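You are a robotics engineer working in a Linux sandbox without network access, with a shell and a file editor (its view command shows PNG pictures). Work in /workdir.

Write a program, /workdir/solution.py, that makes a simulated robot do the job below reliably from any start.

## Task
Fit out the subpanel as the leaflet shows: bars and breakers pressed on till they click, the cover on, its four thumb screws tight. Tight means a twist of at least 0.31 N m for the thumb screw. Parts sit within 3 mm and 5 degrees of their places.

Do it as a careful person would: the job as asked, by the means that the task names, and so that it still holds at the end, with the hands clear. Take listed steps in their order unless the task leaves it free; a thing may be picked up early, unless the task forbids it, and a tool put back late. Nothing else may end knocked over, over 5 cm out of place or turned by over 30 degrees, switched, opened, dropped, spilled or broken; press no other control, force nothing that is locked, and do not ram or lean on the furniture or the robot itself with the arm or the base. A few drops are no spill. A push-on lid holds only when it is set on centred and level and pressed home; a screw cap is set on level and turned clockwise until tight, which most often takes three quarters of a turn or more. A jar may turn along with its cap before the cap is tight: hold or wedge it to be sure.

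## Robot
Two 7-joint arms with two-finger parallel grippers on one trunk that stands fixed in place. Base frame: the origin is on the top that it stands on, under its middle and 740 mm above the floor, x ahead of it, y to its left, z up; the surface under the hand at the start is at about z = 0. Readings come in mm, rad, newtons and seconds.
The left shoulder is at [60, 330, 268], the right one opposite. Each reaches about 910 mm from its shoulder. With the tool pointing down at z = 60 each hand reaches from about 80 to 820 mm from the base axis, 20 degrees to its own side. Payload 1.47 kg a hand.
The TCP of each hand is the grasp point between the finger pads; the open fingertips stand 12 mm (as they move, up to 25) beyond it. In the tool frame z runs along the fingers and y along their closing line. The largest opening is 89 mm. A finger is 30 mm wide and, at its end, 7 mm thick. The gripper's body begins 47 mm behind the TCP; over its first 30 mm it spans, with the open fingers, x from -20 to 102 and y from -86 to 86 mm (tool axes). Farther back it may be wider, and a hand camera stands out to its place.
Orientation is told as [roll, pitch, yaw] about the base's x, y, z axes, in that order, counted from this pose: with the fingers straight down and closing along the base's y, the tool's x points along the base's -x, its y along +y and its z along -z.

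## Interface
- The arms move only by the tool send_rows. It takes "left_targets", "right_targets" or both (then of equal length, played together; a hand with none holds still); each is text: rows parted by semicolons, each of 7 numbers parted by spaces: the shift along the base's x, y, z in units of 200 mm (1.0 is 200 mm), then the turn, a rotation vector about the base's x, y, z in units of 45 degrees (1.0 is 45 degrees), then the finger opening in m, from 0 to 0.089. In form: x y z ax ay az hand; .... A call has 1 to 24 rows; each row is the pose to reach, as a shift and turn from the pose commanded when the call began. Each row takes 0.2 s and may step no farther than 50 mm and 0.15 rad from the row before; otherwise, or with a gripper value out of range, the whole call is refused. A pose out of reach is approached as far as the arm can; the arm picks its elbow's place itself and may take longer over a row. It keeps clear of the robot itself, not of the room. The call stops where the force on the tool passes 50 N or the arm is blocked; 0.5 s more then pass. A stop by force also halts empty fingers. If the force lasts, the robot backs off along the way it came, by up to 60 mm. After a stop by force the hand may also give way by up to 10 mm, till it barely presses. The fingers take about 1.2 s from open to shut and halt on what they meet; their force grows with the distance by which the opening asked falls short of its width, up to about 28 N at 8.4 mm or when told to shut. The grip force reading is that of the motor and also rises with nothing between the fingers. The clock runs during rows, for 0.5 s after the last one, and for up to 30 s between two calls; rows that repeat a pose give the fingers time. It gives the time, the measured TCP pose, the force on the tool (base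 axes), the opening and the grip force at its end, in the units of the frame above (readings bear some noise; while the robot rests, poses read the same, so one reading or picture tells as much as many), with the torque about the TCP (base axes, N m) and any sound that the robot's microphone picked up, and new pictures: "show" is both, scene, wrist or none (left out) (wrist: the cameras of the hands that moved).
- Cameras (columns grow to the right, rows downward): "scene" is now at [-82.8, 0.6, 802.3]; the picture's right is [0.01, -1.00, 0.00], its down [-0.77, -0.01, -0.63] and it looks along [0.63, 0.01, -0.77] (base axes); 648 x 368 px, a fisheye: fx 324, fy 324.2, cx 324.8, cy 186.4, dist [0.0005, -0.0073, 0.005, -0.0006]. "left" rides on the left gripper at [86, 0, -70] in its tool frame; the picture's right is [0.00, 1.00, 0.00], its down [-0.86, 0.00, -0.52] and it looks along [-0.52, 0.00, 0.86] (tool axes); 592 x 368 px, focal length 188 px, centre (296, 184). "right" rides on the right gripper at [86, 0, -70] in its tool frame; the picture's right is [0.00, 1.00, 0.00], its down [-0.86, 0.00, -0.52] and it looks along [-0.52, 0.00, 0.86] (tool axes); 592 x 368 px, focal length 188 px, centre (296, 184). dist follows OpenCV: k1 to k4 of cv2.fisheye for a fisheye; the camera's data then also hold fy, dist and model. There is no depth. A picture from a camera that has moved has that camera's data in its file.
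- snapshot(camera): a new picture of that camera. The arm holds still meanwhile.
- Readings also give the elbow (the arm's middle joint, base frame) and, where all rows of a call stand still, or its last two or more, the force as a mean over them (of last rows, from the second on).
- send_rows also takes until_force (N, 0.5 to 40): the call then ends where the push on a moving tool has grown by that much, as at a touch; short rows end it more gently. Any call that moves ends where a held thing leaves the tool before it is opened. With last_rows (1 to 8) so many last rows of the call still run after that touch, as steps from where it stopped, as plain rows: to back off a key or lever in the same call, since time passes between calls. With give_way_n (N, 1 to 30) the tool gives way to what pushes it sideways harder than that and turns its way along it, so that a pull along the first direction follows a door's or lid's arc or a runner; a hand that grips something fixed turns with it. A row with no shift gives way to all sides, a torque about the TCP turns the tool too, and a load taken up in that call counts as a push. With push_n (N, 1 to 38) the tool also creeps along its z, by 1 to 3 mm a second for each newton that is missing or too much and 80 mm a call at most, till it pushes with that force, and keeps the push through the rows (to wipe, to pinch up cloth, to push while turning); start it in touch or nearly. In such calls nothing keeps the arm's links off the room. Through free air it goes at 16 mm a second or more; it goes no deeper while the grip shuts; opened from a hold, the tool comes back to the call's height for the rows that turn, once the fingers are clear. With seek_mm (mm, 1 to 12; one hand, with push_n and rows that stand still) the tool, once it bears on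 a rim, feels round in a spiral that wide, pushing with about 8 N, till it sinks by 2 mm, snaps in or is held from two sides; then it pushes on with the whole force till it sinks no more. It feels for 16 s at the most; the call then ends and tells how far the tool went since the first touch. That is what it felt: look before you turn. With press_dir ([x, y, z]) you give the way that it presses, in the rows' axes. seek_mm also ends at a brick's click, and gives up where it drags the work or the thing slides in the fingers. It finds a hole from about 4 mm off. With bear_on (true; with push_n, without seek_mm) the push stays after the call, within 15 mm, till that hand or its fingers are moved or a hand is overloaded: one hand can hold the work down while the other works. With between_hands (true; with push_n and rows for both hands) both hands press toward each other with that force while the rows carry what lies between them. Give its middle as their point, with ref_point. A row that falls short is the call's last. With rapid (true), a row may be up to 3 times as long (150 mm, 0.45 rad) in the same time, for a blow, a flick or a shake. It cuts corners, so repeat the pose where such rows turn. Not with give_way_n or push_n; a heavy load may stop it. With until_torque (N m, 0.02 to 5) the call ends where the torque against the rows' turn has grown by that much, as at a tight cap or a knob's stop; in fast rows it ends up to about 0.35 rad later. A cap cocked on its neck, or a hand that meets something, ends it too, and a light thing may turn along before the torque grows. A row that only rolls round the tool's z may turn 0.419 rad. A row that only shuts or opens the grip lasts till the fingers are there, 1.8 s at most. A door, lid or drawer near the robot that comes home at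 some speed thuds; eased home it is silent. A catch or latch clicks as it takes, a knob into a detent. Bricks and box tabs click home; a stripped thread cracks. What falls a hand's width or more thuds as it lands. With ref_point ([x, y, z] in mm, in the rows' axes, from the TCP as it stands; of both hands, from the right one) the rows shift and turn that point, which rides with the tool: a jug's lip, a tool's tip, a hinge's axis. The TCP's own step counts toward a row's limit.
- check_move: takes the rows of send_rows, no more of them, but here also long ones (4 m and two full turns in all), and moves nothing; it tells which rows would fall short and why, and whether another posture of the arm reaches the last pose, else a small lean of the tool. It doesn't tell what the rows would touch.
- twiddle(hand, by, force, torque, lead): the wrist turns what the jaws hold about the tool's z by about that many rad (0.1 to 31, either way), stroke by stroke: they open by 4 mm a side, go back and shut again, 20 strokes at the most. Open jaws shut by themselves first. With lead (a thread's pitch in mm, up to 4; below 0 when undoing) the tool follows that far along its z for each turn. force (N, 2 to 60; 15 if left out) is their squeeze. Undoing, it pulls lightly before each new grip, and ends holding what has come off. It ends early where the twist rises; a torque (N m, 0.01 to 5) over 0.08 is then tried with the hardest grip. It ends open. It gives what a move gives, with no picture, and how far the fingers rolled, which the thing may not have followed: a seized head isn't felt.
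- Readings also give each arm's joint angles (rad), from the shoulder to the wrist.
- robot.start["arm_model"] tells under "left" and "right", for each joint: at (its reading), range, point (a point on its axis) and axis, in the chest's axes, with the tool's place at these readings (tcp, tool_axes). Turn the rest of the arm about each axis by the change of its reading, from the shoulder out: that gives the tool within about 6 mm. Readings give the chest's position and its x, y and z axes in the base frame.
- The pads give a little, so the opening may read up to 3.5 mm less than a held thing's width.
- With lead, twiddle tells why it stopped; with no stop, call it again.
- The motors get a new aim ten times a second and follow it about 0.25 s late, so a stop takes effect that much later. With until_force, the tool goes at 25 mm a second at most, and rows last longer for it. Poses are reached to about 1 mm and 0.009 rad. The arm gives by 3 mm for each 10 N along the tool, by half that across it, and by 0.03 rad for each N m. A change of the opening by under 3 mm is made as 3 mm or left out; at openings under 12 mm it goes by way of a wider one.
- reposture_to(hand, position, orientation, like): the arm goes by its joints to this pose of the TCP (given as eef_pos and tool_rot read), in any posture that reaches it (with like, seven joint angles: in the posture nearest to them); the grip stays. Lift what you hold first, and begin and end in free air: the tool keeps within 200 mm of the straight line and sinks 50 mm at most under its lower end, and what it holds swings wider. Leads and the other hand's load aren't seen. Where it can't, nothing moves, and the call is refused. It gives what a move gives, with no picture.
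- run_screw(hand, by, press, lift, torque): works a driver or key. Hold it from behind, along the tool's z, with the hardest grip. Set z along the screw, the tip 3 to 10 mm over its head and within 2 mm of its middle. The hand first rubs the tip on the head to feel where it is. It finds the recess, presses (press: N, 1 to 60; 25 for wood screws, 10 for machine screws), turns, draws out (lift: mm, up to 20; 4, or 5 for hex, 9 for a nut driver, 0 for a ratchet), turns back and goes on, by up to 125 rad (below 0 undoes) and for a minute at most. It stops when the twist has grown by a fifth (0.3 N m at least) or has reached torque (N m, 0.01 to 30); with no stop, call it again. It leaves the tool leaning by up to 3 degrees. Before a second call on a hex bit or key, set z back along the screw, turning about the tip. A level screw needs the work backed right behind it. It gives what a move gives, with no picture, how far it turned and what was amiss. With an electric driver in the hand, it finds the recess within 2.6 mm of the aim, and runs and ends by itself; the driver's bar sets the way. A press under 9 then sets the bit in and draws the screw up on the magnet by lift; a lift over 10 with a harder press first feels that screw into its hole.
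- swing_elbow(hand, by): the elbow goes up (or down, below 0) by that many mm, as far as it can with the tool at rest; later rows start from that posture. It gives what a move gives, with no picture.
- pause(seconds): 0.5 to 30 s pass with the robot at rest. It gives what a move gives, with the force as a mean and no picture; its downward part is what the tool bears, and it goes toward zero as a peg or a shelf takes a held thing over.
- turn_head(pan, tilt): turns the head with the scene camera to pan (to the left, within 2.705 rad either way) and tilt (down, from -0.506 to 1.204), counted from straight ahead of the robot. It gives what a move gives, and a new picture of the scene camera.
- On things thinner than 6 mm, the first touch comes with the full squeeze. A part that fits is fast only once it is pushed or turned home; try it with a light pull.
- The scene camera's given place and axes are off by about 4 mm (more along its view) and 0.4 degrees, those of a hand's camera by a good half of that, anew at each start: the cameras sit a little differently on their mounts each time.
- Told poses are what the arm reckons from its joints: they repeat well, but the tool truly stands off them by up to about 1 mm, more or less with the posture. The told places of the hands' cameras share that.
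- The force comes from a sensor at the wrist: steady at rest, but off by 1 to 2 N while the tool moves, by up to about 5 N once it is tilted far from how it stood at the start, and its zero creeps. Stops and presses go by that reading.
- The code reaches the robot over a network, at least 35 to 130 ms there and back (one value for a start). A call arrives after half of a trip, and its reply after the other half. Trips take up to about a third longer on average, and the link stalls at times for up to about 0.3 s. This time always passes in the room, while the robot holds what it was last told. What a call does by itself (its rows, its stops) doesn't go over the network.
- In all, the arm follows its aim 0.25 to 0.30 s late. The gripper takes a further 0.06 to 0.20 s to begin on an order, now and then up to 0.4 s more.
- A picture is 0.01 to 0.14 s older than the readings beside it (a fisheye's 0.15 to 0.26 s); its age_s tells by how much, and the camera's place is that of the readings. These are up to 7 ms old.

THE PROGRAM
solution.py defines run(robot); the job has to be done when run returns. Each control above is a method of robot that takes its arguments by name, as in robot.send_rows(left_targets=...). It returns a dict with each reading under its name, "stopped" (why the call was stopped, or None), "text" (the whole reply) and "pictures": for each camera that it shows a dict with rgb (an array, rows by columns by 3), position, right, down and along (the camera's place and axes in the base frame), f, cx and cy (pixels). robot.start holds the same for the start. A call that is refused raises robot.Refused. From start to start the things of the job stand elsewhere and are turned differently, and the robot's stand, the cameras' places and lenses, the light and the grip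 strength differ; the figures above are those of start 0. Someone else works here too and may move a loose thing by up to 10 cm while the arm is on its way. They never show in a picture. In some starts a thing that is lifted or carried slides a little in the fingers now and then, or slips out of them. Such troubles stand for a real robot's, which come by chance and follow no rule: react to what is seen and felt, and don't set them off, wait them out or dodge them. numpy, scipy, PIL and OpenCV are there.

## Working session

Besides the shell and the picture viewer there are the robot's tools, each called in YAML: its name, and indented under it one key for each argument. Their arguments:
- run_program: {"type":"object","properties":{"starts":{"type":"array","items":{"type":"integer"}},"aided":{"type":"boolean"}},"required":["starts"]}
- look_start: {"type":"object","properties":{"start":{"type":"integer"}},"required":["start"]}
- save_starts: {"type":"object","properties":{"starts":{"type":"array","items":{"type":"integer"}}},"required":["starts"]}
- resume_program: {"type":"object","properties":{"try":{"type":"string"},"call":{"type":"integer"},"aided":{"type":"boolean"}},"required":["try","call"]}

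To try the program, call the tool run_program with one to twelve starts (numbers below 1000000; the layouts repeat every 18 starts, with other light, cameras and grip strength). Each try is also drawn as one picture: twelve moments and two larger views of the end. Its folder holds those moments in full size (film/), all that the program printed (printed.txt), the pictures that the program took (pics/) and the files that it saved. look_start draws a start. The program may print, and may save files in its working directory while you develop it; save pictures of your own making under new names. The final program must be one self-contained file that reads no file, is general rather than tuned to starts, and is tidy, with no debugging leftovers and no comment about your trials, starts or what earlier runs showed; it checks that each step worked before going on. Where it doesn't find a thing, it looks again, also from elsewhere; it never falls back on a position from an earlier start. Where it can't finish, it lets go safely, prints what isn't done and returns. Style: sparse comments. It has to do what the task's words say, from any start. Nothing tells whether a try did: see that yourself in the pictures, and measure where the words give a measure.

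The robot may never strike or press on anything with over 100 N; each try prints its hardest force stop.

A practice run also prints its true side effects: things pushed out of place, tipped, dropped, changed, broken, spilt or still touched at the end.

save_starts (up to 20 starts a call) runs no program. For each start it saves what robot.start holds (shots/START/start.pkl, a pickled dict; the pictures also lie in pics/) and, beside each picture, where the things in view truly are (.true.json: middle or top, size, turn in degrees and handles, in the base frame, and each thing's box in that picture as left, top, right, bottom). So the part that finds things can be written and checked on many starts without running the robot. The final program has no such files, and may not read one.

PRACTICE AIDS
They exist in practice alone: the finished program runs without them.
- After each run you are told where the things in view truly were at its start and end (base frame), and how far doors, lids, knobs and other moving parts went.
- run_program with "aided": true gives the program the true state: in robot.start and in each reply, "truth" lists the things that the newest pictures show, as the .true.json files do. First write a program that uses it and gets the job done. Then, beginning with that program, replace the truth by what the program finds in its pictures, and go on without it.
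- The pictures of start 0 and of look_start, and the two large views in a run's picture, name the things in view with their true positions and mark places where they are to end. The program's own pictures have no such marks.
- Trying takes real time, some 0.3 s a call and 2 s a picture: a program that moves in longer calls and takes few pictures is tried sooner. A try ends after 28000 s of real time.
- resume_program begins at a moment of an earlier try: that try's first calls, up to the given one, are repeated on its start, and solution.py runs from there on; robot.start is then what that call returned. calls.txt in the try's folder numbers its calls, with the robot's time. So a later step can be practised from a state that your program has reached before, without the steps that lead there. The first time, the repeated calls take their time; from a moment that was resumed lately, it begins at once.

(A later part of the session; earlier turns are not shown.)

```bash
cd /workdir && cat src/d_view.py src/e_find.py
```

```text
# ---------------------------------------------------------------- pictures

LENS_DOUBT = np.array([3, 3, 5, 0.008, 0.008, 0.008, 0.012, 0.02, 1.5, 1.5])


class View:
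    """A hand camera's picture, with that camera's errors (place, axes, focal length, bulge, centre) and colour gains."""

    def __init__(self, picture, tool, opening, lens, gain):
        self.rgb = np.ascontiguousarray(picture["rgb"])
        self.img = cv2.GaussianBlur(self.rgb.astype(np.float32), (0, 0), 0.6)
        self.vivid = (2 * self.img - self.img.mean(2, keepdims=True))
        self.told = axes(picture["position"], np.array(picture["down"], float), picture["along"])
        self.f = picture["f"]
        self.centre = np.array([picture["cx"], picture["cy"]]) - 0.5
        self.size = self.rgb.shape[:2]
        self.tool, self.opening, self.lens, self.gain = tool, opening, lens, gain
        self.free = self.beside_gripper()

    def camera(self, lens=None):
        lens = self.lens if lens is None else lens
        return self.told @ frame(lens[:3], lens[3:6])

    @property
    def eye(self):
        return self.camera()[:3, 3]

    def from_tool(self):
        """The same picture, with the tool's frame as the room."""
        view = copy(self)
        view.told, view.tool = inv(self.tool) @ self.told, np.eye(4)
        return view

    def project(self, points, lens=None):
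        lens = self.lens if lens is None else lens
        q = apply(inv(self.camera(lens)), points)
        flat = q[..., :2] / np.maximum(q[..., 2:], 5.0)
        bulge = 1 + lens[6] + lens[7] * np.minimum((flat ** 2).sum(-1, keepdims=True), 4)
        return self.centre + lens[8:10] + self.f * flat * bulge

    def rays(self, pixels):
        seen = (np.asarray(pixels, float) - self.centre - self.lens[8:10]) / self.f
        flat = seen
        for _ in range(4):
            flat = seen / (1 + self.lens[6] + self.lens[7] * (flat ** 2).sum(-1, keepdims=True))
        return unit(np.concatenate([flat, np.ones_like(flat[..., :1])], -1) @ self.camera()[:3, :3].T)

    def on_level(self, pixels, z):
        rays = self.rays(pixels)
        return self.eye + rays * ((z - self.eye[2]) / np.minimum(rays[..., 2:], -0.05))

    def beside_gripper(self):
        free = np.ones(self.size, np.uint8)
        tip, half = tip_reach(self.opening), self.opening / 2
        pad = corners((-16, half - 1, tip - 60), (16, half + 6, tip + 1))
        back = corners((-12, half, tip - 60), (12, half + 13, tip - 4))
        link = np.vstack([corners((-16, half, tip - 62), (16, half + 21, tip - 42)),
                          corners((-16, 10, -60), (16, 72 + half / 3, -46))])
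        for part, side in itertools.product((pad, back, link), (1, -1)):
            outline = self.project(apply(self.tool, part * [1, side, 1]))
            cv2.fillConvexPoly(free, cv2.convexHull(np.round(outline).astype(np.int32)), 0)
        free[305:] = 0
        free[:2] = free[:, :2] = free[:, -2:] = 0
        return free

    def at(self, image, pixels):
        p = np.asarray(pixels, np.float32)
        flat = p.reshape(-1, 2)
        rows = -(-len(flat) // 1000)
        grid = np.resize(flat, (max(rows, 1), 1000, 2)) if len(flat) else np.zeros((1, 1, 2), np.float32)
        values = cv2.remap(image, grid, None, cv2.INTER_LINEAR, borderMode=cv2.BORDER_CONSTANT)
        return values.reshape((-1,) + image.shape[2:])[:len(flat)].reshape(p.shape[:-1] + image.shape[2:])

    def shows(self, points):
        return self.at(self.free, self.project(points)) > 0

    def colours(self, points):
        return self.at(self.img, self.project(points)) * self.gain

    def outline(self, shape, T, others):
        """The shape's edge points that show here: indices, pixels, directions, normals and the darker side."""
        index = shape.seen(apply(inv(T), self.eye))
        points = apply(T, shape.rows[index, :3])
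        keep = self.shows(points)
        for other, place in others:
            back = inv(place)
            keep[keep] = ~other.hides(apply(back, self.eye), apply(back, points[keep]), -0.5)
        index, points = index[keep], points[keep]
        pixels, ahead, dark = self.project(points + 0.1 * np.array([0 * points, shape.rows[index, 3:6], shape.rows[index, 12:15]]) @ T[:3, :3].T)
        along = unit(ahead - pixels)
        normal = along[:, ::-1] * [1, -1]
        return index, pixels, along, normal, ((dark - pixels) * normal).sum(1)

    @cached_property
    def bank(self):
        """Edge strength by direction: sixteen ways toward the darker side, then the same for either side."""
        root = 40 * np.sqrt(self.vivid.clip(-100) + 200)
        gx, gy = (cv2.Sobel(root, cv2.CV_32F, *order, scale=1 / 8) for order in ((1, 0), (0, 1)))
        xx, xy, yy, sx, sy = (a.mean(2) for a in (gx * gx, gx * gy, gy * gy, gx, gy))
        either, falling = [], []
        for a in np.arange(8) * np.pi / 8:
            c, s = np.float32([np.cos(a), np.sin(a)])
            power = (c * c * xx + 2 * c * s * xy + s * s * yy).clip(0)
            strength = ramp(np.sqrt(power), 2, 12) * (power / (xx + yy + 0.01)) ** 2
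            either.append(strength - 0.7 * cv2.blur(strength, (9, 9)))
            falling.append(c * sx + s * sy < 0)
        signed = [np.where(down == way, e, np.minimum(e, 0)) for way in (True, False) for e, down in zip(either, falling)]
        return (np.array(signed + either + either) * 127).astype(np.int8)

    def edges(self, shape, T, reach, others=()):
        """Pairs the shape's edge points with the picture's edges: indices, pixels, normals, strengths."""
        index, pixels, along, normal, darker = self.outline(shape, T, others)
        steps = np.arange(-np.ceil(reach) - 1, np.ceil(reach) + 1.1, 0.5)
        line = pixels[:, None] + steps[:, None] * normal[:, None]
        profile = sum(self.at(self.vivid, line + k * along[:, None]) for k in (-1, 0, 1)) / 3
        change = (profile[:, 2:] - profile[:, :-2]) / np.sqrt(0.5 + (profile[:, 2:] + profile[:, :-2]).mean(2, keepdims=True) / 400)
        strength = np.sqrt((change ** 2).mean(2))
        strength[change.sum(2) * darker[:, None] > 1e-6] *= 0.1
        a, b, c = strength[:, :-2], strength[:, 1:-1], strength[:, 2:]
        steps = steps[2:-2]
        merit = np.where((b >= a) & (b > c), b, 0) * np.exp(-0.5 * (steps / (0.7 * reach)) ** 2)
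        k, n = merit.argmax(1), np.arange(len(index))
        a, b, c = a[n, k], b[n, k], c[n, k]
        offset = steps[k] + 0.25 * np.clip((a - c) / np.minimum(a - 2 * b + c, -1e-6), -1, 1)
        return index, pixels + offset[:, None] * normal, normal, np.where(merit[n, k] > 0, b, 0)


class Fit(NamedTuple):
    pose: np.ndarray
    match: float
    evidence: float


def align(shape, T, views, span, others=()):
    """Slides a shape over a level grid, `span` mm each way, to where most of its edges find an edge."""
    grid = np.arange(-span, span + 0.1, max(1.5, span / 10))
    slides = np.array(list(itertools.product(grid, grid)))
    total, count = np.zeros(len(slides)), 1e-6
    for view in views:
        index, pixels, _, normal, darker = view.outline(shape, T, others)
        way = normal * np.where(darker < 0, -1, 1)[:, None]
        layer = np.round(np.arctan2(way[:, 1], way[:, 0]) * 8 / np.pi).astype(int) % 16 + 16 * (abs(darker) < 1e-6)
        points = apply(T, shape.rows[index, :3])
        moved = pixels + np.tensordot(slides, view.project(points + np.eye(2, 3)[:, None]) - pixels, 1)
        u, v = ((moved[..., k] + 0.5).astype(int).clip(0, view.size[1 - k] - 1) for k in (0, 1))
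        total += view.bank[layer, v, u] @ shape.rows[index, 16] / 127
        count += shape.rows[index, 16].sum()
    return Fit(shift(*slides[total.argmax()]) @ T, total.max() / count, total.max() - 0.15 * count)


def free_pose(start, dofs):
    """Poses near `start`: shifts x, y, z along the room's axes and turns a, b, c about them, u, v, w about its own."""
    def pose(values):
        v = dict.fromkeys("xyzabcuvw", 0.0) | dict(zip(dofs, values))
        T = about(start, start[:3, 3], frame(turn=np.array([v["a"], v["b"], v["c"]]) / 40))
        return shift(v["x"], v["y"], v["z"]) @ T @ frame(turn=np.array([v["u"], v["v"], v["w"]]) / 40)
    return pose


def fit(shape, start, views, dofs="xyzabc", reaches=(5, 3, 2, 1.5, 1.5), others=(), lens=None, hold=0.05):
    """Moves a shape till its edges lie on the pictures' edges; `match` is the share of edges that then agree.

    With `lens`, the camera's errors are solved for as well, in place."""
    pose = free_pose(start, dofs)
    n = len(dofs)
    x = np.zeros(n) if lens is None else np.concatenate([np.zeros(n), lens / LENS_DOUBT])
    stiffness = np.concatenate([np.ones(n) * hold, np.full(len(x) - n, 3.0)])

    def misses(x, pairs):
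        T = pose(x[:n])
        errors = None if lens is None else x[n:] * LENS_DOUBT
        return np.concatenate([((view.project(apply(T, shape.rows[index, :3]), errors) - pixels) * normal).sum(1)
                               for view, (index, pixels, normal, _) in zip(views, pairs)])

    for reach in reaches:
        pairs = [view.edges(shape, pose(x[:n]), reach, others) for view in views]
        strength = np.concatenate([pair[3] for pair in pairs])
        if len(strength) < 8:
            return Fit(start, 0.0, 0.0)
        weight = np.concatenate([shape.rows[pair[0], 16] for pair in pairs])
        trust = weight * np.clip((strength - 2) / 12, 0, 1)
        r = misses(x, pairs)
        if len(x):
            J = np.column_stack([(misses(x + d, pairs) - r) / 0.01 for d in 0.01 * np.eye(len(x))])
            dx = np.zeros(len(x))
            for scale in (0.6, 0.4, 0.3):
                w = trust / (1 + ((r + J @ dx) / (scale * reach)) ** 2) ** 2
                dx = -np.linalg.solve(J.T @ (J * w[:, None]) + np.diag(stiffness), J.T @ (w * r) + stiffness * x)
            x, r = x + dx, r + J @ dx
        if lens is not None:
            lens[:] = x[n:] * LENS_DOUBT
    match = float((trust * np.exp(-0.5 * (r / 0.7) ** 2)).sum() / weight.sum())
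    return Fit(pose(x[:n]), match, (match - 0.4) * weight.sum())



# ---------------------------------------------------------------- finding things

def chroma(rgb):
    rgb = rgb + 8
    return np.log(rgb[..., 0] / rgb[..., 1]), np.log(rgb[..., 2] / rgb[..., 1]), rgb.mean(-1)


def tone(rgb, name):
    """How well colours fit a material, from 0 to 1."""
    red, blue, light = chroma(rgb)
    plain = ramp(red, -0.09, -0.02) * ramp(red, 0.35, 0.25) * ramp(blue, -0.24, -0.14) * ramp(blue, 0.25, 0.15)
    return {"plain": lambda: plain,
            "grey": lambda: plain * ramp(light, 80, 120) * ramp(red - blue, 0.27, 0.18),
            "white": lambda: plain * ramp(light, 130, 180) * ramp(red - blue, 0.2, 0.1),
            "black": lambda: np.maximum(plain * ramp(light, 135, 90), ramp(light, 45, 30)),
            "wood": lambda: ramp(red, -0.04, 0.02) * ramp(red, 0.35, 0.25) * ramp(red - blue, 0.16, 0.26) * ramp(light, 60, 90),
            "mat": lambda: ramp(red, 0.0, -0.06) * ramp(blue, 0.0, -0.08),
            "red": lambda: ramp(red, 0.3, 0.6) * ramp(blue, -0.4, -0.28),
            "green": lambda: ramp(red, -0.22, -0.45) * ramp(blue, 0, -0.15),
            "blue": lambda: ramp(blue, 0.15, 0.35),
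            "copper": lambda: ramp(red - blue, 0.2, 0.6)}[name]().astype(np.float32)


def shade(shape, T, views, solid, name):
    """How well one solid of a shape shows that material."""
    hull = shape.hulls[solid]
    points = apply(T, np.vstack([hull.mean(0) + k * (hull - hull.mean(0)) for k in (0.25, 0.5, 0.75)]))
    values = np.concatenate([tone(view.colours(points), name)[view.shows(points)] for view in views])
    return float(values.mean()) if len(values) else 0.0


class Plan:
    """A picture laid flat on one level, with the things already known blanked out."""

    def __init__(self, view, level, step, known=(), in_box=False):
        self.step = step
        half = int(1.3 * (view.eye[2] - level) / step)
        grid = np.arange(-half, half + 1) * step
        self.points = np.dstack([*np.meshgrid(grid + view.eye[0], grid + view.eye[1]), np.full((len(grid),) * 2, level)])
        free = view.free.copy()
        for shape, T in known:
            for hull in [] if shape is BOARD else [shape.points] if shape is BOX and not in_box else shape.hulls:
                outline = view.project(apply(T, hull)).clip(-2000, 2000)
                cv2.fillConvexPoly(free, cv2.convexHull(np.round(outline).astype(np.int32)), 0)
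        self.shown = view.shows(self.points).astype(np.float32)
        self.open = (view.at(free, view.project(self.points)) > 0) & (self.points[..., 0] > 320) & (self.points[..., 0] < 790)
        self.rgb = view.colours(self.points).astype(np.float32)

    def tones(self, *names):
        return np.dstack([tone(self.rgb, name) * self.shown for name in names])

    def mean(self, image, size):
        return cv2.blur(image, tuple(int(v / self.step / 2) * 2 + 1 for v in size), borderType=cv2.BORDER_CONSTANT)

    def ring(self, image, inner, outer):
        a, b = np.prod(inner), np.prod(outer)
        return (self.mean(image, outer) * b - self.mean(image, inner) * a) / (b - a)

    def peaks(self, layers, measure, yaws, apart, least, most):
        """The best places and yaws for `measure`, which rates a pattern lying along x at each place."""
        n = len(layers)
        best, turned = np.zeros((n, n), np.float32), np.zeros((n, n))
        for yaw in yaws:
            turn = cv2.getRotationMatrix2D(((n - 1) / 2,) * 2, float(yaw), 1)
            score = measure(*cv2.split(cv2.warpAffine(layers, turn, (n, n))))
            score = cv2.warpAffine(score, turn, (n, n), flags=cv2.INTER_LINEAR | cv2.WARP_INVERSE_MAP)
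            turned[score > best] = yaw
            best = np.maximum(best, score)
        best *= self.open
        found = []
        while len(found) < most and best.max() > least:
            row, column = np.unravel_index(best.argmax(), best.shape)
            found.append((float(best[row, column]), self.points[row, column], turned[row, column]))
            cv2.circle(best, (int(column), int(row)), int(apart / self.step), 0, -1)
        return found


def best_fit(shape, guesses, views, span, dofs, reaches=(4, 3, 2, 1.5, 1.5), others=(), keep=3, hold=0.05):
    rough = sorted((align(shape, T, views, span, others) for T in guesses), key=lambda f: -f.evidence)
    fine = [fit(shape, f.pose, views, dofs, reaches, others, hold=hold) for f in rough[:keep]]
    return max(fine, key=lambda f: f.evidence, default=Fit(np.eye(4), 0.0, 0.0))


def balance(view, box):
    """Sets a camera's colour gains so that the box's posts come out grey."""
    posts = apply(box, [(x + a, y + b, BOX_TOP) for x, y in SCREW_HOLES for a in (-8, 8) for b in (-8, 8)])
    grey = np.median(view.colours(posts[view.shows(posts)]), 0)
    view.gain *= grey.mean() / grey


def find_box(view):
    """Looks for the dark slot block in its grey tray; the box's x points away from the copper stabs."""
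    plan = Plan(view, 15, 3)
    red, blue, light = chroma(plan.rgb)
    layers = np.dstack([ramp(light, 100, 60), ramp(np.hypot(red, blue), 0.35, 0.2)]) * plan.shown[..., None]

    def measure(dark, dull):
        return plan.mean(dark, (70, 250)) - plan.ring(dark, (95, 275), (170, 300)) + plan.mean(dull, (190, 320)) - 1
    marks = plan.peaks(layers.astype(np.float32), measure, range(0, 180, 4), 100, 0.05, 3)
    guesses = [frame(at * [1, 1, 0]) @ spin(Z, yaw + more) for _, at, yaw in marks for more in range(-8, 9, 2)]
    found = best_fit(BOX, guesses, [view], 36, "xyc")
    if found.match < 0.5:
        return None
    stabs = np.array([(x, (n - 4.5) * SLOT_PITCH + y, 18) for n in range(10) for x in (-29, -25, -21) for y in (-2, 0, 2)])
    return max((found.pose, found.pose @ spin(Z, 180)), key=lambda T: tone(view.colours(apply(T, stabs)), "copper").sum())


def find_cover(views, known, level=20, guesses=()):
    guesses = list(guesses)
    for view in views:
        plan = Plan(view, level, 3, known)

        def measure(grey):
            return (plan.ring(grey, (60, 270), (190, 320)) - 0.5 * plan.mean(grey, (36, 240))
                    - plan.ring(grey, (215, 345), (250, 380)))
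        guesses += [frame(at) @ spin(Z, yaw) for _, at, yaw in plan.peaks(plan.tones("grey"), measure, range(0, 180, 3), 40, 0.2, 2)]
    found = best_fit(COVER, guesses, views, 15, "xyzabc", (10, 8, 6, 4, 3, 2, 1.5), known)
    return found.pose if found.match > 0.5 else None


def find_board(views, known):
    """The board, with its x toward the row of screw holes."""
    guesses = []
    for view in views:
        plan = Plan(view, BOARD_TOP, 3)

        def measure(wood, black):
            return plan.mean(wood + 0.7 * black, 2 * BOARD_HALF) - plan.ring(wood, 2 * BOARD_HALF + 8, 2 * BOARD_HALF + 45)
        for _, at, yaw in plan.peaks(plan.tones("wood", "black"), measure, range(-45, 46, 3), 20, 0.3, 3):
            guesses.append(frame(at * [1, 1, 0]) @ spin(Z, yaw))
    found = best_fit(BOARD, guesses, views, 20, "xyc", (8, 6, 4, 3, 2, 1.5), known)
    return found.pose if found.match > 0.45 else None


def seeds(kind, view, known, in_box=False):
    """Places in a picture where a part of this kind may be: (score, point on the line of sight, yaw)."""
    if kind == "screw":
        plan = Plan(view, 22, 2, known, in_box)

        def measure(black):
            return plan.mean(black, (16, 16)) - 0.8 * plan.ring(black, (36, 36), (50, 50))
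        return plan.peaks(plan.tones("black"), measure, [0], 22, 0.25, 8)
    if kind in BAR_PLACES:
        plan = Plan(view, 22, 2, known, in_box)
        vivid = 2 * plan.rgb - plan.rgb.mean(2, keepdims=True)
        metal = (1 - plan.tones("mat", "wood").max(2)) * ramp(plan.rgb.mean(2), 35, 60)

        def measure(*layers):
            image, metal, free = np.dstack(layers[:3]), layers[3], cv2.erode(layers[4], np.ones((3, 3)))
            gx, gy = (np.linalg.norm(cv2.Sobel(image, -1, *order), axis=2) for order in ((1, 0), (0, 1)))
            side = cv2.dilate(plan.mean(ramp(gy - 1.5 * gx, 15, 120) * free, (80, 2)), np.ones((3, 1)))
            end = cv2.dilate(plan.mean(ramp(gx - gy, 15, 120) * free, (2, 10)), np.ones((1, 9)))
            sides = np.minimum(np.roll(side, 4, 0), np.roll(side, -4, 0))
            ends = np.roll(end, 22, 1) + np.roll(end, -22, 1)
            return sides * (0.3 + 0.35 * ends) * (0.2 + 0.8 * plan.mean(metal * free, (84, 10)))
        layers = np.dstack([vivid, metal, plan.open]).astype(np.float32)
        return plan.peaks(layers, measure, range(0, 180, 4), 25, 0.08, 4)
    plan = Plan(view, 68, 2, known, in_box)
    wide = 2 * SHAPES[kind].hulls[2][:, 1].max()

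    def measure(colour, black):
        return (plan.mean(colour, (44, wide)) - plan.ring(colour, (56, wide + 12), (76, wide + 32))
                + 0.3 * plan.ring(black, (46, wide), (72, wide)) * (plan.mean(colour, (44, wide)) > 0.2))
    return plan.peaks(plan.tones(kind, "black"), measure, range(0, 180, 15), 30, 0.25, 5)


def rests_at(kind, view, point, yaw, levels, usual):
    """Resting poses of a part that would show at this point of a picture: the usual ones, or all of them."""
    shape, ray, level = SHAPES[kind], point - view.eye, np.eye(4)
    around = [spin(Z, yaw + a) for a in range(0, 360, 15)]
    if kind in BAR_PLACES:
        along = spin(Z, yaw)[:3, 0]
        poses = [shift(z=z) @ axes((0, 0, 0), along, Z) for z in levels]
        for rise in (-0.6, -0.4, -0.2, 0.2, 0.4, 0.6):
            y = unit(along + rise * ray / ray[2])
            poses.append(resting(shape, axes((0, 0, 0), y, Z - y * y[2])))
        if not usual:
            poses = [shift(z=z) @ resting(shape, a @ spin(X, 90)) for a in around[:6] for z in levels]
    elif kind == "screw":
        turns = [level, spin(Y, 180)] + [a @ spin(Y, tilt) for a in around[::3] for tilt in (56, 90)]
        poses = [shift(z=z) @ resting(shape, turn) for turn in turns for z in levels]
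        poses += [shift(z=z - SHANK) for z in levels if z > SHANK]
    else:
        rests = [level] if usual else [spin(X, 90), spin(X, -90), spin(Y, 90), spin(Y, -90)]
        poses = [shift(z=z) @ resting(shape, a @ rest) for a in around for rest in rests for z in levels]
    middle = shape.hulls[2 if kind in COLOURS else 0].mean(0)
    return [frame(view.eye + ray * (apply(T, middle)[2] - view.eye[2]) / ray[2] - apply(T, middle)) @ T for T in poses]


def squared_up(kind, T, levels):
    """The pose stood square on the nearest level, where it nearly is so."""
    shape = SHAPES[kind]
    k = abs(T[2, :3]).argmax()
    up = T[:3, k] * np.sign(T[2, k])
    if angle(up, Z) > 10 or (kind == "screw" and k != 2):
        return None
    T = about(T, shape.middle(T), frame(turn=unit(np.cross(up, Z)) * angle(up, Z) * DEG))
    sunk = [0, SHANK, BOX_TOP + COVER_THICK - SCREW_REST] if kind == "screw" and T[2, 2] > 0 else [0]
    gaps = np.subtract.outer(levels, sunk).ravel() - apply(T, shape.points)[:, 2].min()
    gap = gaps[abs(gaps).argmin()]
    return shift(z=gap) @ T if abs(gap) < 3 else None


def settle(kind, poses, views, span, others, levels):
    """The best of these poses after fitting; the part is taken to tilt only where the pictures insist."""
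    shape = SHAPES[kind]
    if kind in BAR_PLACES:
        found = best_fit(BARE_BAR, poses, views, span, "xyzcu", others=others, keep=4)
        middle = shape.middle(np.eye(4))
        rolls = [found.pose @ about(np.eye(4), middle, spin(Y, roll)) for roll in (0, 90, 180, 270)]
        found = max((fit(shape, T, views, "xyzabc", (2, 2, 1.5, 1.5), others) for T in rolls), key=lambda f: f.evidence)
    else:
        found = best_fit(shape, poses, views, span, "xyzc", others=others, keep=5, hold=(0.05, 0.05, 6 if kind == "screw" else 1, 0.05))
        if found.match < 0.3:
            return found
        tilted = fit(shape, found.pose, views, "xyzabc", (3, 2, 1.5, 1.5), others)
        found = tilted if tilted.match > found.match + (0.06 if kind == "screw" else 0.02) else found
    square = squared_up(kind, found.pose, levels)
    if square is None:
        return found
    square = fit(shape, square, views, "xyc", (2, 2, 1.5, 1.5), others)
    return square if square.match > found.match - 0.1 else found


def plausible(kind, found, views, others):
    shape = SHAPES[kind]
    points = apply(found.pose, shape.points)
    core = apply(found.pose, shape.hulls[0].mean(0) + 0.6 * (shape.hulls[0] - shape.hulls[0].mean(0)))
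    if found.match < (0.42 if kind == "screw" else 0.5) or not -5 < points[:, 2].min() < 90:
        return False
    if any(other.holds(apply(inv(T), core), -1).mean() > 0.2 for other, T in others):
        return False
    if kind in BAR_PLACES:
        copper, wood, mat = (shade(shape, found.pose, views, 0, name) for name in ("copper", "wood", "mat"))
        return wood + mat < 0.65 and (copper > 0.35) == (kind == "copper")
    if kind == "screw":
        return shade(shape, found.pose, views, 0, "black") > 0.5
    return shade(shape, found.pose, views, 2, kind) > 0.12 and shade(shape, found.pose, views, 1, "black") > 0.25


def nearby(known, point):
    return [(shape, T) for shape, T in known if norm((T[:3, 3] - point)[:2]) < 100 + abs(shape.points).max()]


def find_parts(kind, count, views, known, levels_at, guess=None, in_box=False):
    """Up to `count` poses of loose parts of this kind; `guess` is a pose to try first."""
    shape, found = SHAPES[kind], []
    marks = sorted(((*seed, view) for view in views for seed in seeds(kind, view, known, in_box)), key=lambda seed: -seed[0])
    marks = marks[:6 + 4 * count]
    if guess is not None:
        marks.insert(0, (np.inf, apply(guess, shape.hulls[2 if kind in COLOURS else 0].mean(0)), heading(guess[:3, 1]), views[0]))
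    for usual, (score, point, yaw, view) in itertools.product((True, False)[:1 + (kind != "screw")], marks):
        sure = [f.pose for f in found if f.match > 0.58]
        if len(sure) >= count:
            break
        if any(shape.hides(apply(inv(T), view.eye), apply(inv(T), [2 * point - view.eye]), 4)[0] for T in sure):
            continue
        near = sorted((v for v in views if v.shows(point)), key=lambda v: norm(v.eye - point))[:3]
        others, levels = nearby(known, point), levels_at(point)
        poses = rests_at(kind, view, point, yaw, levels, usual) + [guess] * (score == np.inf)
        best = settle(kind, poses, near, 9 if kind == "screw" else 16, others, levels) if near else Fit(np.eye(4), 0.0, 0.0)
        if plausible(kind, best, near, others):
            rivals = [f for f in found if norm(shape.middle(f.pose) - shape.middle(best.pose)) < 22]
            if all(f.match < best.match for f in rivals):
                found = [f for f in found if all(f is not rival for rival in rivals)] + [best]
    return [f.pose for f in sorted(found, key=lambda f: -f.match)[:count]]


def in_hand(shape, grasp, view):
    """The tool's pose on a held part, as the picture shows it; the part can only slide or turn between the pads."""
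    views, pinch = [view.from_tool()], (0, 0, tip_reach(view.opening) - 4)
    starts = [shift(x, 0, z) @ about(inv(grasp), pinch, spin(Y, turn))
              for x, z, turn in itertools.product((0, -6, 6), (0, 5), (0, -12, 12))]
    fits = [fit(shape, T, views, "xzb", (4, 3, 2, 1.5, 1.5), hold=(0.05, 2, 1)) for T in starts]
    best = max(fits, key=lambda f: f.match)
    best = fits[0] if fits[0].match > best.match - 0.08 else best
    return inv(best.pose) if best.match > 0.3 else grasp
```

```bash
cd /workdir && cat src/f_hand.py src/g_plan.py
```

```text
# ---------------------------------------------------------------- hands

UPPER_ARM, FOREARM, FOREARM_KINK, WRIST_OFFSET, TOOL_LENGTH = 297.7, 351.2, 12.75 * DEG, 76.0, 246.8
CLEAR = 104.0  # everything on the table stays under this height


class Trouble(Exception):
    """A step did not go as planned."""


class Slipped(Trouble):
    """A held thing has left the fingers."""


def lean_and_yaw(T):
    """The tool's lean from straight down, as a rotation vector, and its yaw."""
    lean = unit(np.cross(-Z, T[:3, 2])) * angle(-Z, T[:3, 2]) * DEG
    return lean, heading(-(frame(turn=-lean) @ T)[:3, 0])


@cache
def finger_points(width, opening):
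    """The room that the fingers sweep between two openings, in the tool's frame."""
    tip = tip_reach(width)
    one = np.vstack([surface((-15, width / 2, tip - 9), (15, opening / 2 + 7.3, tip), 3.8),
                     surface((-15, width / 2, tip - 40), (15, opening / 2 + 13, tip - 9), 5)])
    return np.vstack([one, one * [1, -1, 1]])


@cache
def body_points(opening):
    tip, link, knuckle = tip_reach(opening), opening / 2 + 26, 54 + 0.38 * opening
    blocks = [((-12, -link, tip - 53), (12, link, tip - 42), 10), ((-10, -knuckle, -75), (10, knuckle, tip - 56), 12),
              ((-23, -53, -90), (23, 53, -46), 12), ((-33, -54, -190), (33, 54, -90), 22),
              ((60, -17, -100), (103, 17, -64), 12), ((-56, -20, -119), (-33, 20, -82), 14),
              ((-50, -50, -300), (50, 50, -190), 34)]
    return np.vstack([surface(*block) for block in blocks])


class Hand:
    def __init__(self, robot, name, shared):
        self.robot, self.name, self.shared = robot, name, shared
        self.side = 1 if name == "left" else -1
        self.shoulder = np.array([60.0, 330.0 * self.side, 268.0])
        self.lens, self.gain = np.zeros(len(LENS_DOUBT)), np.ones(3)
        self.asked = 89.0
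        self.heard = ""
        self.load, self.width = np.zeros((0, 3)), 0.0

    def call(self, control, **arguments):
        try:
            reply = getattr(self.robot, control)(**arguments)
        except self.robot.Refused as why:
            raise Trouble(f"{control} was refused: {why}")
        self.shared.update(reply)
        self.heard += "".join(line for line in reply["text"].splitlines() if line.startswith("heard"))
        return reply

    @property
    def pose(self):
        turn = Rotation.from_euler("xyz", self.shared[self.name + "_tool_rot"]).as_rotvec()
        return frame(self.shared[self.name + "_eef_pos"], turn) @ spin(Y, 180)

    @property
    def at(self):
        return self.pose[:3, 3]

    @property
    def opening(self):
        return self.shared[self.name + "_opening"]

    @property
    def force(self):
        return np.array(self.shared[self.name + "_ft_force"], float)

    @property
    def clicked(self):
        return "snap" in self.heard or "click" in self.heard

    def posture(self, poses):
        """For tool poses, with the elbow up: the wrist's place, and its roll, bend and twist in degrees."""
        x, z = poses[..., :3, 0], poses[..., :3, 2]
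        wrist = foot = poses[..., :3, 3] - TOOL_LENGTH * z
        for _ in range(6):
            way = wrist - self.shoulder
            far, out = np.linalg.norm(way, axis=-1), unit(way * [1, 1, 0])
            sag = np.arccos(np.clip((far ** 2 + FOREARM ** 2 - UPPER_ARM ** 2) / (2 * far * FOREARM), -1, 1))
            rise = (np.arcsin(way[..., 2] / far) - sag - FOREARM_KINK)[..., None]
            forearm = out * np.cos(rise) + Z * np.sin(rise)
            offset = unit(forearm - z * dot(forearm, z)[..., None])
            wrist = foot - WRIST_OFFSET * offset
        roll = np.arccos(dot(unit(np.cross(forearm, z)), np.cross(Z, out)).clip(-1, 1))
        twist = np.arctan2(dot(np.cross(x, offset), z), dot(x, offset))
        return wrist, roll / DEG, np.arccos(dot(forearm, z).clip(-1, 1)) / DEG, self.side * twist / DEG

    def strain(self, poses):
        """Above 1 where the arm or the wrist would be near a limit, or the wrist near the leaflet's stand."""
        wrist, roll, bend, twist = self.posture(poses)
        far = np.linalg.norm(wrist - self.shoulder, axis=-1)
        low = (stand_height(wrist[..., 0] - 110) + 70) / np.maximum(wrist[..., 2], 1)
        return np.max([far / 628, 270 / far, roll / 105, abs(bend - 82) / 60, abs(twist) / 155, low], 0)

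    def within_reach(self, T):
        inward = unit((self.shoulder - T[:3, 3]) * [1, 1, 0])
        poses = np.array([frame(k * inward) @ T for k in range(0, 200, 10)])
        return poses[self.strain(poses).clip(0.98).argmin()]

    def path(self, start, end, step=32.0, turn=0.13):
        """Poses from `start` to `end`, turning the way round that the wrist allows; a load's middle goes straight."""
        (lean0, yaw0), (lean1, yaw1) = lean_and_yaw(start), lean_and_yaw(end)
        pivot = self.load.mean(0) if len(self.load) else np.zeros(3)
        first, way = apply(start, pivot), apply(end, pivot) - apply(start, pivot)
        now = self.shared[self.name + "_joint angles"][6] / DEG
        for yaw in wrap(yaw1 - yaw0) + np.array([0, -360, 360]):
            swing = abs(yaw) * DEG + 1.1 * norm(lean1 - lean0)
            n = int(max(1, np.ceil((norm(way) + swing * norm(pivot)) / step), np.ceil(swing / turn)))
            poses = np.array([frame(first + s * way, lean0 + s * (lean1 - lean0)) @ pointing_down((0, 0, 0), yaw0 + s * yaw) @ frame(-pivot)
                              for s in np.arange(n + 1) / n])
            twist = np.unwrap(self.posture(poses)[3], period=360)
            if abs(twist[-1] - twist[0] + now + wrap(twist[0] - now)) <= 180:
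                return poses
        raise Trouble(f"the {self.name} wrist cannot turn that way")

    def rows(self, steps, opening=None, **options):
        """Sends (shift, rotation vector) pairs; tells why the call was stopped, if it was."""
        self.asked = self.asked if opening is None else float(np.clip(opening, 0, 89))
        text = ";".join(" ".join(f"{v:.6f}" for v in (*np.array(d) / 200, *np.array(w) / (45 * DEG), self.asked / 1000))
                        for d, w in steps)
        stopped = self.call("send_rows", **{self.name + "_targets": text}, **options)["stopped"]
        if len(self.load) and ("left the tool" in (stopped or "") or self.opening < 0.5 * self.width):
            self.load = self.load[:0]
            raise Slipped("it slipped out of the fingers")
        return stopped

    def follow(self, path, opening=None):
        for first in range(0, len(path) - 1, 20):
            base = path[first]
            stopped = self.rows([(P[:3, 3] - base[:3, 3], rotvec(P @ inv(base))) for P in path[first + 1:first + 21]], opening)
            if stopped:
                raise Trouble(f"the {self.name} hand was stopped: {stopped}")

    def settle_at(self, T, within):
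        for _ in range(4):
            way, turn = T[:3, 3] - self.at, rotvec(T @ inv(self.pose))
            if norm(way) < within and norm(turn) < (0.011 if within < 1 else 0.03):
                break
            if norm(way) > 3 or norm(turn) > 0.03:
                self.follow(self.path(self.pose, T, 20))
            else:
                self.rows([(0.6 * way, turn * (0.6 if norm(turn) > 0.008 else 0))])
        if norm(self.at - T[:3, 3]) > 4 or norm(rotvec(self.pose @ inv(T))) > 0.04:
            raise Trouble(f"the {self.name} hand does not get to {np.round(T[:3, 3])}")

    def go(self, T, within=0.3, step=8.0):
        """A short straight move, with corrections till the hand is `within` mm."""
        self.follow(self.path(self.pose, T, step, 0.05))
        self.settle_at(T, within)

    def raised(self, T):
        """The pose, lifted till the gripper and its load are above everything."""
        points = np.vstack([finger_points(0, 40), body_points(60), self.load])
        return shift(z=max(0, CLEAR - apply(T, points)[:, 2].min())) @ T

    def rise(self, step=25.0):
        height = self.raised(self.pose)[2, 3] - self.at[2]
        if height > 3:
            self.follow(self.path(self.pose, shift(z=height) @ self.pose, step))

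    def travel(self, T, opening=None, step=32.0):
        """Goes up, over everything and carefully down to a pose."""
        self.rise()
        above = self.raised(T)
        self.follow([self.pose] + [self.raised(P) for P in self.path(self.pose, above, step)[1:]], opening)
        self.settle_at(above, 3.0)
        if above[2, 3] - T[2, 3] > 3 and self.lower(T[2, 3], 5, 6):
            raise Trouble(f"the {self.name} hand met something on its way down")

    def unwind(self):
        """Takes the arm to its waiting place, with the elbow up and the wrist in the middle of its range."""
        if self.at[2] < 320:
            self.slide((0, 0, 330 - self.at[2]), 40)
        self.call("reposture_to", hand=self.name, position=[450, 330 * self.side, 330], orientation=[0, 0, np.pi],
                  like=[0, -0.1, 0, 1.85, 0, 1.4, 0])

    def park(self):
        T = pointing_down((450, 500 * self.side, 260), 150 * self.side)
        if norm(self.at - T[:3, 3]) > 20:
            self.travel(T)

    def slide(self, way, step=25.0, opening=None, **options):
        """A straight shift from the commanded pose."""
        n = int(np.clip(np.ceil(norm(way) / step), 1, 24))
        return self.rows([(np.array(way, float) * (i + 1) / n, (0, 0, 0)) for i in range(n)], opening, **options)

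    def lower(self, height, step=2.0, force=4.0):
        """Goes down gently till the TCP is at this height; tells whether it touched something first."""
        depth = max(self.at[2] - height, 0.1)
        legs = int(np.ceil(depth / (24 * step)))
        return any(self.slide((0, 0, -depth / legs), step, until_force=force) for _ in range(legs))

    def press(self, lowest, most=46.0):
        """Presses down in steps till a click is heard; the arm's sideways creep under load is steered against."""
        out, rest = unit((self.at - self.shoulder) * [1, 1, 0]), self.force
        for _ in range(16):
            load = self.force - rest
            if self.clicked or self.force[2] > most - 1.5 or self.at[2] < lowest:
                break
            depth = min(5.0, 0.6 * (most - self.force[2]))
            if self.slide(-depth * (Z + 0.27 * out * (load[2] > 1)) + 0.2 * load * [1, 1, 0]):
                break

    def grip(self, opening):
        self.rows([((0, 0, 0), (0, 0, 0))], opening)

    def hold(self, shape, grasp):
        self.load, self.width = apply(inv(grasp), shape.points), self.opening

    def release(self, opening):
        self.load = self.load[:0]
        self.grip(opening)

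    def look(self):
        picture = self.call("snapshot", camera=self.name)["pictures"][self.name]
        return View(picture, self.pose, self.opening, self.lens, self.gain)


# ---------------------------------------------------------------- planning grasps

MARGINS = (0.5, 1.5, 3.0, 5.0, 8.0)
CROWDING = np.array([np.inf, 30, 12, 4, 1, 0])
MOST_LEAN, MOST_SLOPE = 68, 28


class Relief:
    """The height of things, seen from above on a millimetre grid."""

    CORNER, SIZE = np.array([100, -1000]), np.array([800, 2000])

    def __init__(self, things):
        self.height = np.zeros(self.SIZE, np.float32)
        self.height += stand_height(self.CORNER[0] + np.arange(self.SIZE[0]))[:, None]
        for shape, T in things:
            for (normals, offsets), hull in zip(shape.solids, shape.hulls):
                cells = self.cells(apply(T, hull))
                window = tuple(slice(c.min(), c.max() + 1) for c in cells)
                xy = np.moveaxis(np.mgrid[window], 0, -1) + self.CORNER
                normals = normals @ T[:3, :3].T
                up = np.where(abs(normals[:, 2]) < 1e-6, 1e-6, normals[:, 2])
                z = (offsets + normals @ T[:3, 3] - xy @ normals[:, :2].T) / up
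                top, bottom = z[..., up > 0].min(-1), z[..., up < 0].max(-1)
                self.height[window] = np.maximum(self.height[window], np.where(top > bottom, top, 0))

    def cells(self, points):
        return tuple((points[..., k] - self.CORNER[k] + 0.5).astype(int).clip(0, self.SIZE[k] - 1) for k in (0, 1))

    @cached_property
    def layers(self):
        discs = [cv2.getStructuringElement(cv2.MORPH_ELLIPSE, (2 * int(margin) + 1,) * 2) for margin in MARGINS]
        return [cv2.dilate(self.height, disc) + margin / 2 for disc, margin in zip(discs, MARGINS)]

    def margins_kept(self, poses, points):
        placed = points @ poses[:, :3, :3].transpose(0, 2, 1) + poses[:, None, :3, 3]
        cells = self.cells(placed)
        return sum((placed[..., 2] > layer[cells]).all(1).astype(int) for layer in self.layers)

    def crowding(self, poses, width, opening):
        """A cost for how near the gripper comes to things on its way straight down to these poses."""
        fingers = self.margins_kept(poses, finger_points(width, opening))
        return np.where(self.margins_kept(poses, body_points(opening)) >= 4, CROWDING[fingers], np.inf)

    def levels(self, point):
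        """The heights of the main flat faces around a point."""
        row, column = self.cells(np.asarray(point))
        patch = self.height[max(row - 40, 0):row + 41, max(column - 40, 0):column + 41]
        heights, counts = np.unique(patch.round(1), return_counts=True)
        return [float(heights[k]) for k in np.argsort(-counts)[:3] if counts[k] > 150] or [0.0]

    def room(self, points):
        """How far the surface stays flat and low around each point."""
        flats = [(abs(self.height - level) < 1).astype(np.uint8) for level in (0, BOARD_TOP)]
        return sum(cv2.distanceTransform(flat, cv2.DIST_L2, 3)[self.cells(points)] for flat in flats)


class Part:
    def __init__(self, kind, pose):
        self.kind, self.shape, self.pose = kind, SHAPES[kind], pose
        self.sure = kind in COLOURS and self.turns_needed == 0
        self.failed = []

    @property
    def middle(self):
        return self.shape.middle(self.pose)

    @property
    def turns_needed(self):
        """How many quarter turns in the fingers it takes to stand it upright."""
        tilt = angle(self.pose[:3, 2], Z)
        if tilt < 45:
            return 0
        return 1 if (abs(self.pose[2, 1]) > 0.7 if self.kind in BAR_PLACES else tilt < 135) else 2

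    def is_at(self, goal):
        turned = self.kind in COLOURS and angle(self.pose[:3, 0], goal[:3, 0]) > 6
        way = self.pose[:3, 3] - goal[:3, 3]
        return norm(way[:2]) < 2.5 and abs(way[2]) < 4.5 and angle(self.pose[:3, 2], Z) < 10 and not turned

    def pinches(self):
        """Where it can be pinched: point, closing line, width and a cost, in its own frame."""
        if self.kind == "screw":
            level = heading(np.cross(self.pose[2, :3], Z))
            height, width = (3.5, 5) if self.turns_needed == 2 else (21.5, 25)
            return [((0, 0, height), spin(Z, level + a)[:3, 0], width, 0) for a in range(0, 180, 15)] + [((0, 0, 14.1), Z, 28, 10)]
        if self.kind in BAR_PLACES:
            return [((0, y, 5.8), line, 12, abs(y) / 8) for y in (0, -17, 17, -34, 34) for line in (X, Z)]
        wide = round(2 * self.shape.hulls[2][:, 1].max())
        sides = [((x, 0, z), Y, wide, 6) for x, z in ((0, 50), (0, 26), (-24, 26), (24, 26))]
        return [((0, 0, 53), X, 44, 0), ((0, 0, 26), X, 73, 8)] + sides

    def grasps(self):
        """Sets of tool poses in its frame that differ in how deep and how far aside they take it: poses, costs, width."""
        aside, bite = np.array(list(itertools.product((0, -4, 4, -8, 8, -12, 12), (3, 4.5, 7)))).T
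        for point, line, width, cost in self.pinches():
            if abs(90 - angle(self.pose[:3, :3] @ line, Z)) > MOST_SLOPE:
                continue
            offsets = np.array([shift(x, 0, z - tip_reach(width)) for x, z in zip(aside, bite)])
            for side, turn in itertools.product((1, -1), np.arange(0, 360, 7.5)):
                along = spin(line, turn)[:3, :3] @ (X if line[2] else Z)
                if angle(self.pose[:3, :3] @ along, -Z) < MOST_LEAN:
                    yield axes(point, side * line, along) @ offsets, cost + (aside / 4) ** 2 + abs(bite - 4.5) / 2, width

    def rests(self, turns):
        """Its resting attitudes that are this many quarter turns from upright."""
        if self.kind == "screw":
            return [[], [spin(Y, 90)], [spin(Y, 180)]][turns]
        about_x, about_y = ([spin(axis, a) for a in (90, -90)] for axis in (X, Y))
        return ([[np.eye(4)], about_x, about_y] if self.kind in BAR_PLACES else [[np.eye(4)], about_x + about_y, []])[turns]


class Move(NamedTuple):
    cost: float
    hand: Hand
    grasp: np.ndarray
    width: float
    opening: float
    target: np.ndarray
    release: float


def effort(hand, poses, lift, leaning=1.0):
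    """A cost for leaning the tool and stretching the arm, at these poses and `lift` above them."""
    lean, slope = np.arccos(-poses[..., 2, 2].clip(-1, 1)) / DEG, np.arcsin(abs(poses[..., 2, 1]).clip(0, 1)) / DEG
    cost = np.where((lean < MOST_LEAN) & (slope < MOST_SLOPE), leaning * ((lean / 15) ** 2 + ramp(lean, 2, 6)) + (slope / 8) ** 2, np.inf)
    some = np.isfinite(cost)
    strain = np.maximum(hand.strain(poses[some]), hand.strain(shift(z=lift) @ poses[some]))
    cost[some] += np.where(strain > 1, np.inf, 40 * (strain - 0.85).clip(0))
    return cost


def roomiest(relief, poses, width, openings):
    """For each pose, the cost of the better opening, and that opening."""
    costs = np.array([relief.crowding(poses, width, width + more) + extra for more, extra in openings])
    return costs.min(0), width + np.array(openings)[costs.argmin(0), 0]


def plan_move(hand, part, targets, extras, here, there, limit):
    """The cheapest grasp, under `limit`, with which this hand takes a part to one of the target poses."""
    sets = list(part.grasps())
    if not sets or not len(targets):
        return None
    lifts = [CLEAR - apply(T, part.shape.points)[:, 2].min() for T in (part.pose, targets[0])]
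    central = np.array([poses[1] for poses, _, _ in sets])
    picking = effort(hand, part.pose @ central, lifts[0])
    for T in part.failed:
        picking += 20 * np.exp(-((part.pose @ central - T)[:, :3, :3] ** 2).sum((1, 2)) / 0.4)
    putting = effort(hand, targets @ central[:, None], lifts[1], 2.5 if part.kind == "screw" else 1.2) + extras
    bounds = picking + putting.min(1) + [costs.min() for _, costs, _ in sets]
    own, best = Relief([(part.shape, part.pose)]), None
    for k in np.argsort(bounds):
        if bounds[k] >= limit:
            break
        grasps, costs, width = sets[k]
        picks = part.pose @ grasps
        crowding, openings = roomiest(here, picks, width, ((12, 0), (6, 6)))
        clear = own.margins_kept(picks, np.vstack([finger_points(width + 12, width + 12), body_points(width)])) >= 2
        clear &= [not part.shape.holds(apply(grasp, finger_points(width + 2, width + 6)), 0.5).any() for grasp in grasps]
        costs = np.where(clear, picking[k] + costs + crowding, np.inf)
        for t in np.argsort(putting[k])[:10]:
            some = np.flatnonzero(costs + putting[k, t] < limit)
            if len(some):
                crowding, releases = roomiest(there, targets[t] @ grasps[some], width, ((10, 0), (5, 2)))
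                totals = costs[some] + putting[k, t] + crowding
                g = totals.argmin()
                if totals[g] < limit:
                    limit = totals[g]
                    best = Move(limit, hand, grasps[some[g]], width, openings[some[g]], targets[t], releases[g])
    return best


def pushes(hand, part, relief):
    """Ways to slide a hemmed-in part over the table with shut fingertips: first tool pose and travel, shortest first."""
    points = apply(part.pose, part.shape.points)
    low, high = points.min(0), points.max(0)
    core = np.mgrid[tuple(slice(a, b, 3) for a, b in zip(low, high))].reshape(3, -1).T
    core = core[part.shape.holds(apply(inv(part.pose), core), -1.5)]
    for length, turn in itertools.product((30, 50, 80, 120), (0, 180, 90, 270, 45, 135, 225, 315)):
        way = spin(Z, heading(part.pose[:3, 1]) + turn)[:3, 0]
        slides = np.arange(0, length + 6, 5)[:, None] * way
        blocked = (relief.height[relief.cells(core + slides[:, None])] > core[:, 2] + 1).any()
        if blocked or part.middle[0] + length * way[0] > max(680, part.middle[0] + 5):
            continue
        choices = []
        for (yaw, half, asides), height in itertools.product(((0, 15, (0, -3, 3, -5, 5)), (90, 13, (0, -6, 6, -11, 11))), (0.3, 0.5)):
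            behind = part.middle + (dot(points - part.middle, way).min() - half - 5) * way
            behind[2] = low[2] + height * min(high[2] - low[2], 26)
            for aside, flip, lean in itertools.product(asides, (0, 180), (0, -22, 22)):
                T = frame(behind + aside * np.cross(Z, way)) @ spin(way, lean) @ pointing_down(tip_reach(0) * Z, heading(way) + yaw + flip)
                poses = np.array([frame(slide) @ T for slide in slides[::2]])
                choices.append(((relief.crowding(poses, 0, 0) + effort(hand, poses, CLEAR)).max() + abs(aside) + 8 * height, T))
        cost, T = min(choices, key=lambda choice: choice[0])
        if cost < np.inf:
            yield T, length * way
```

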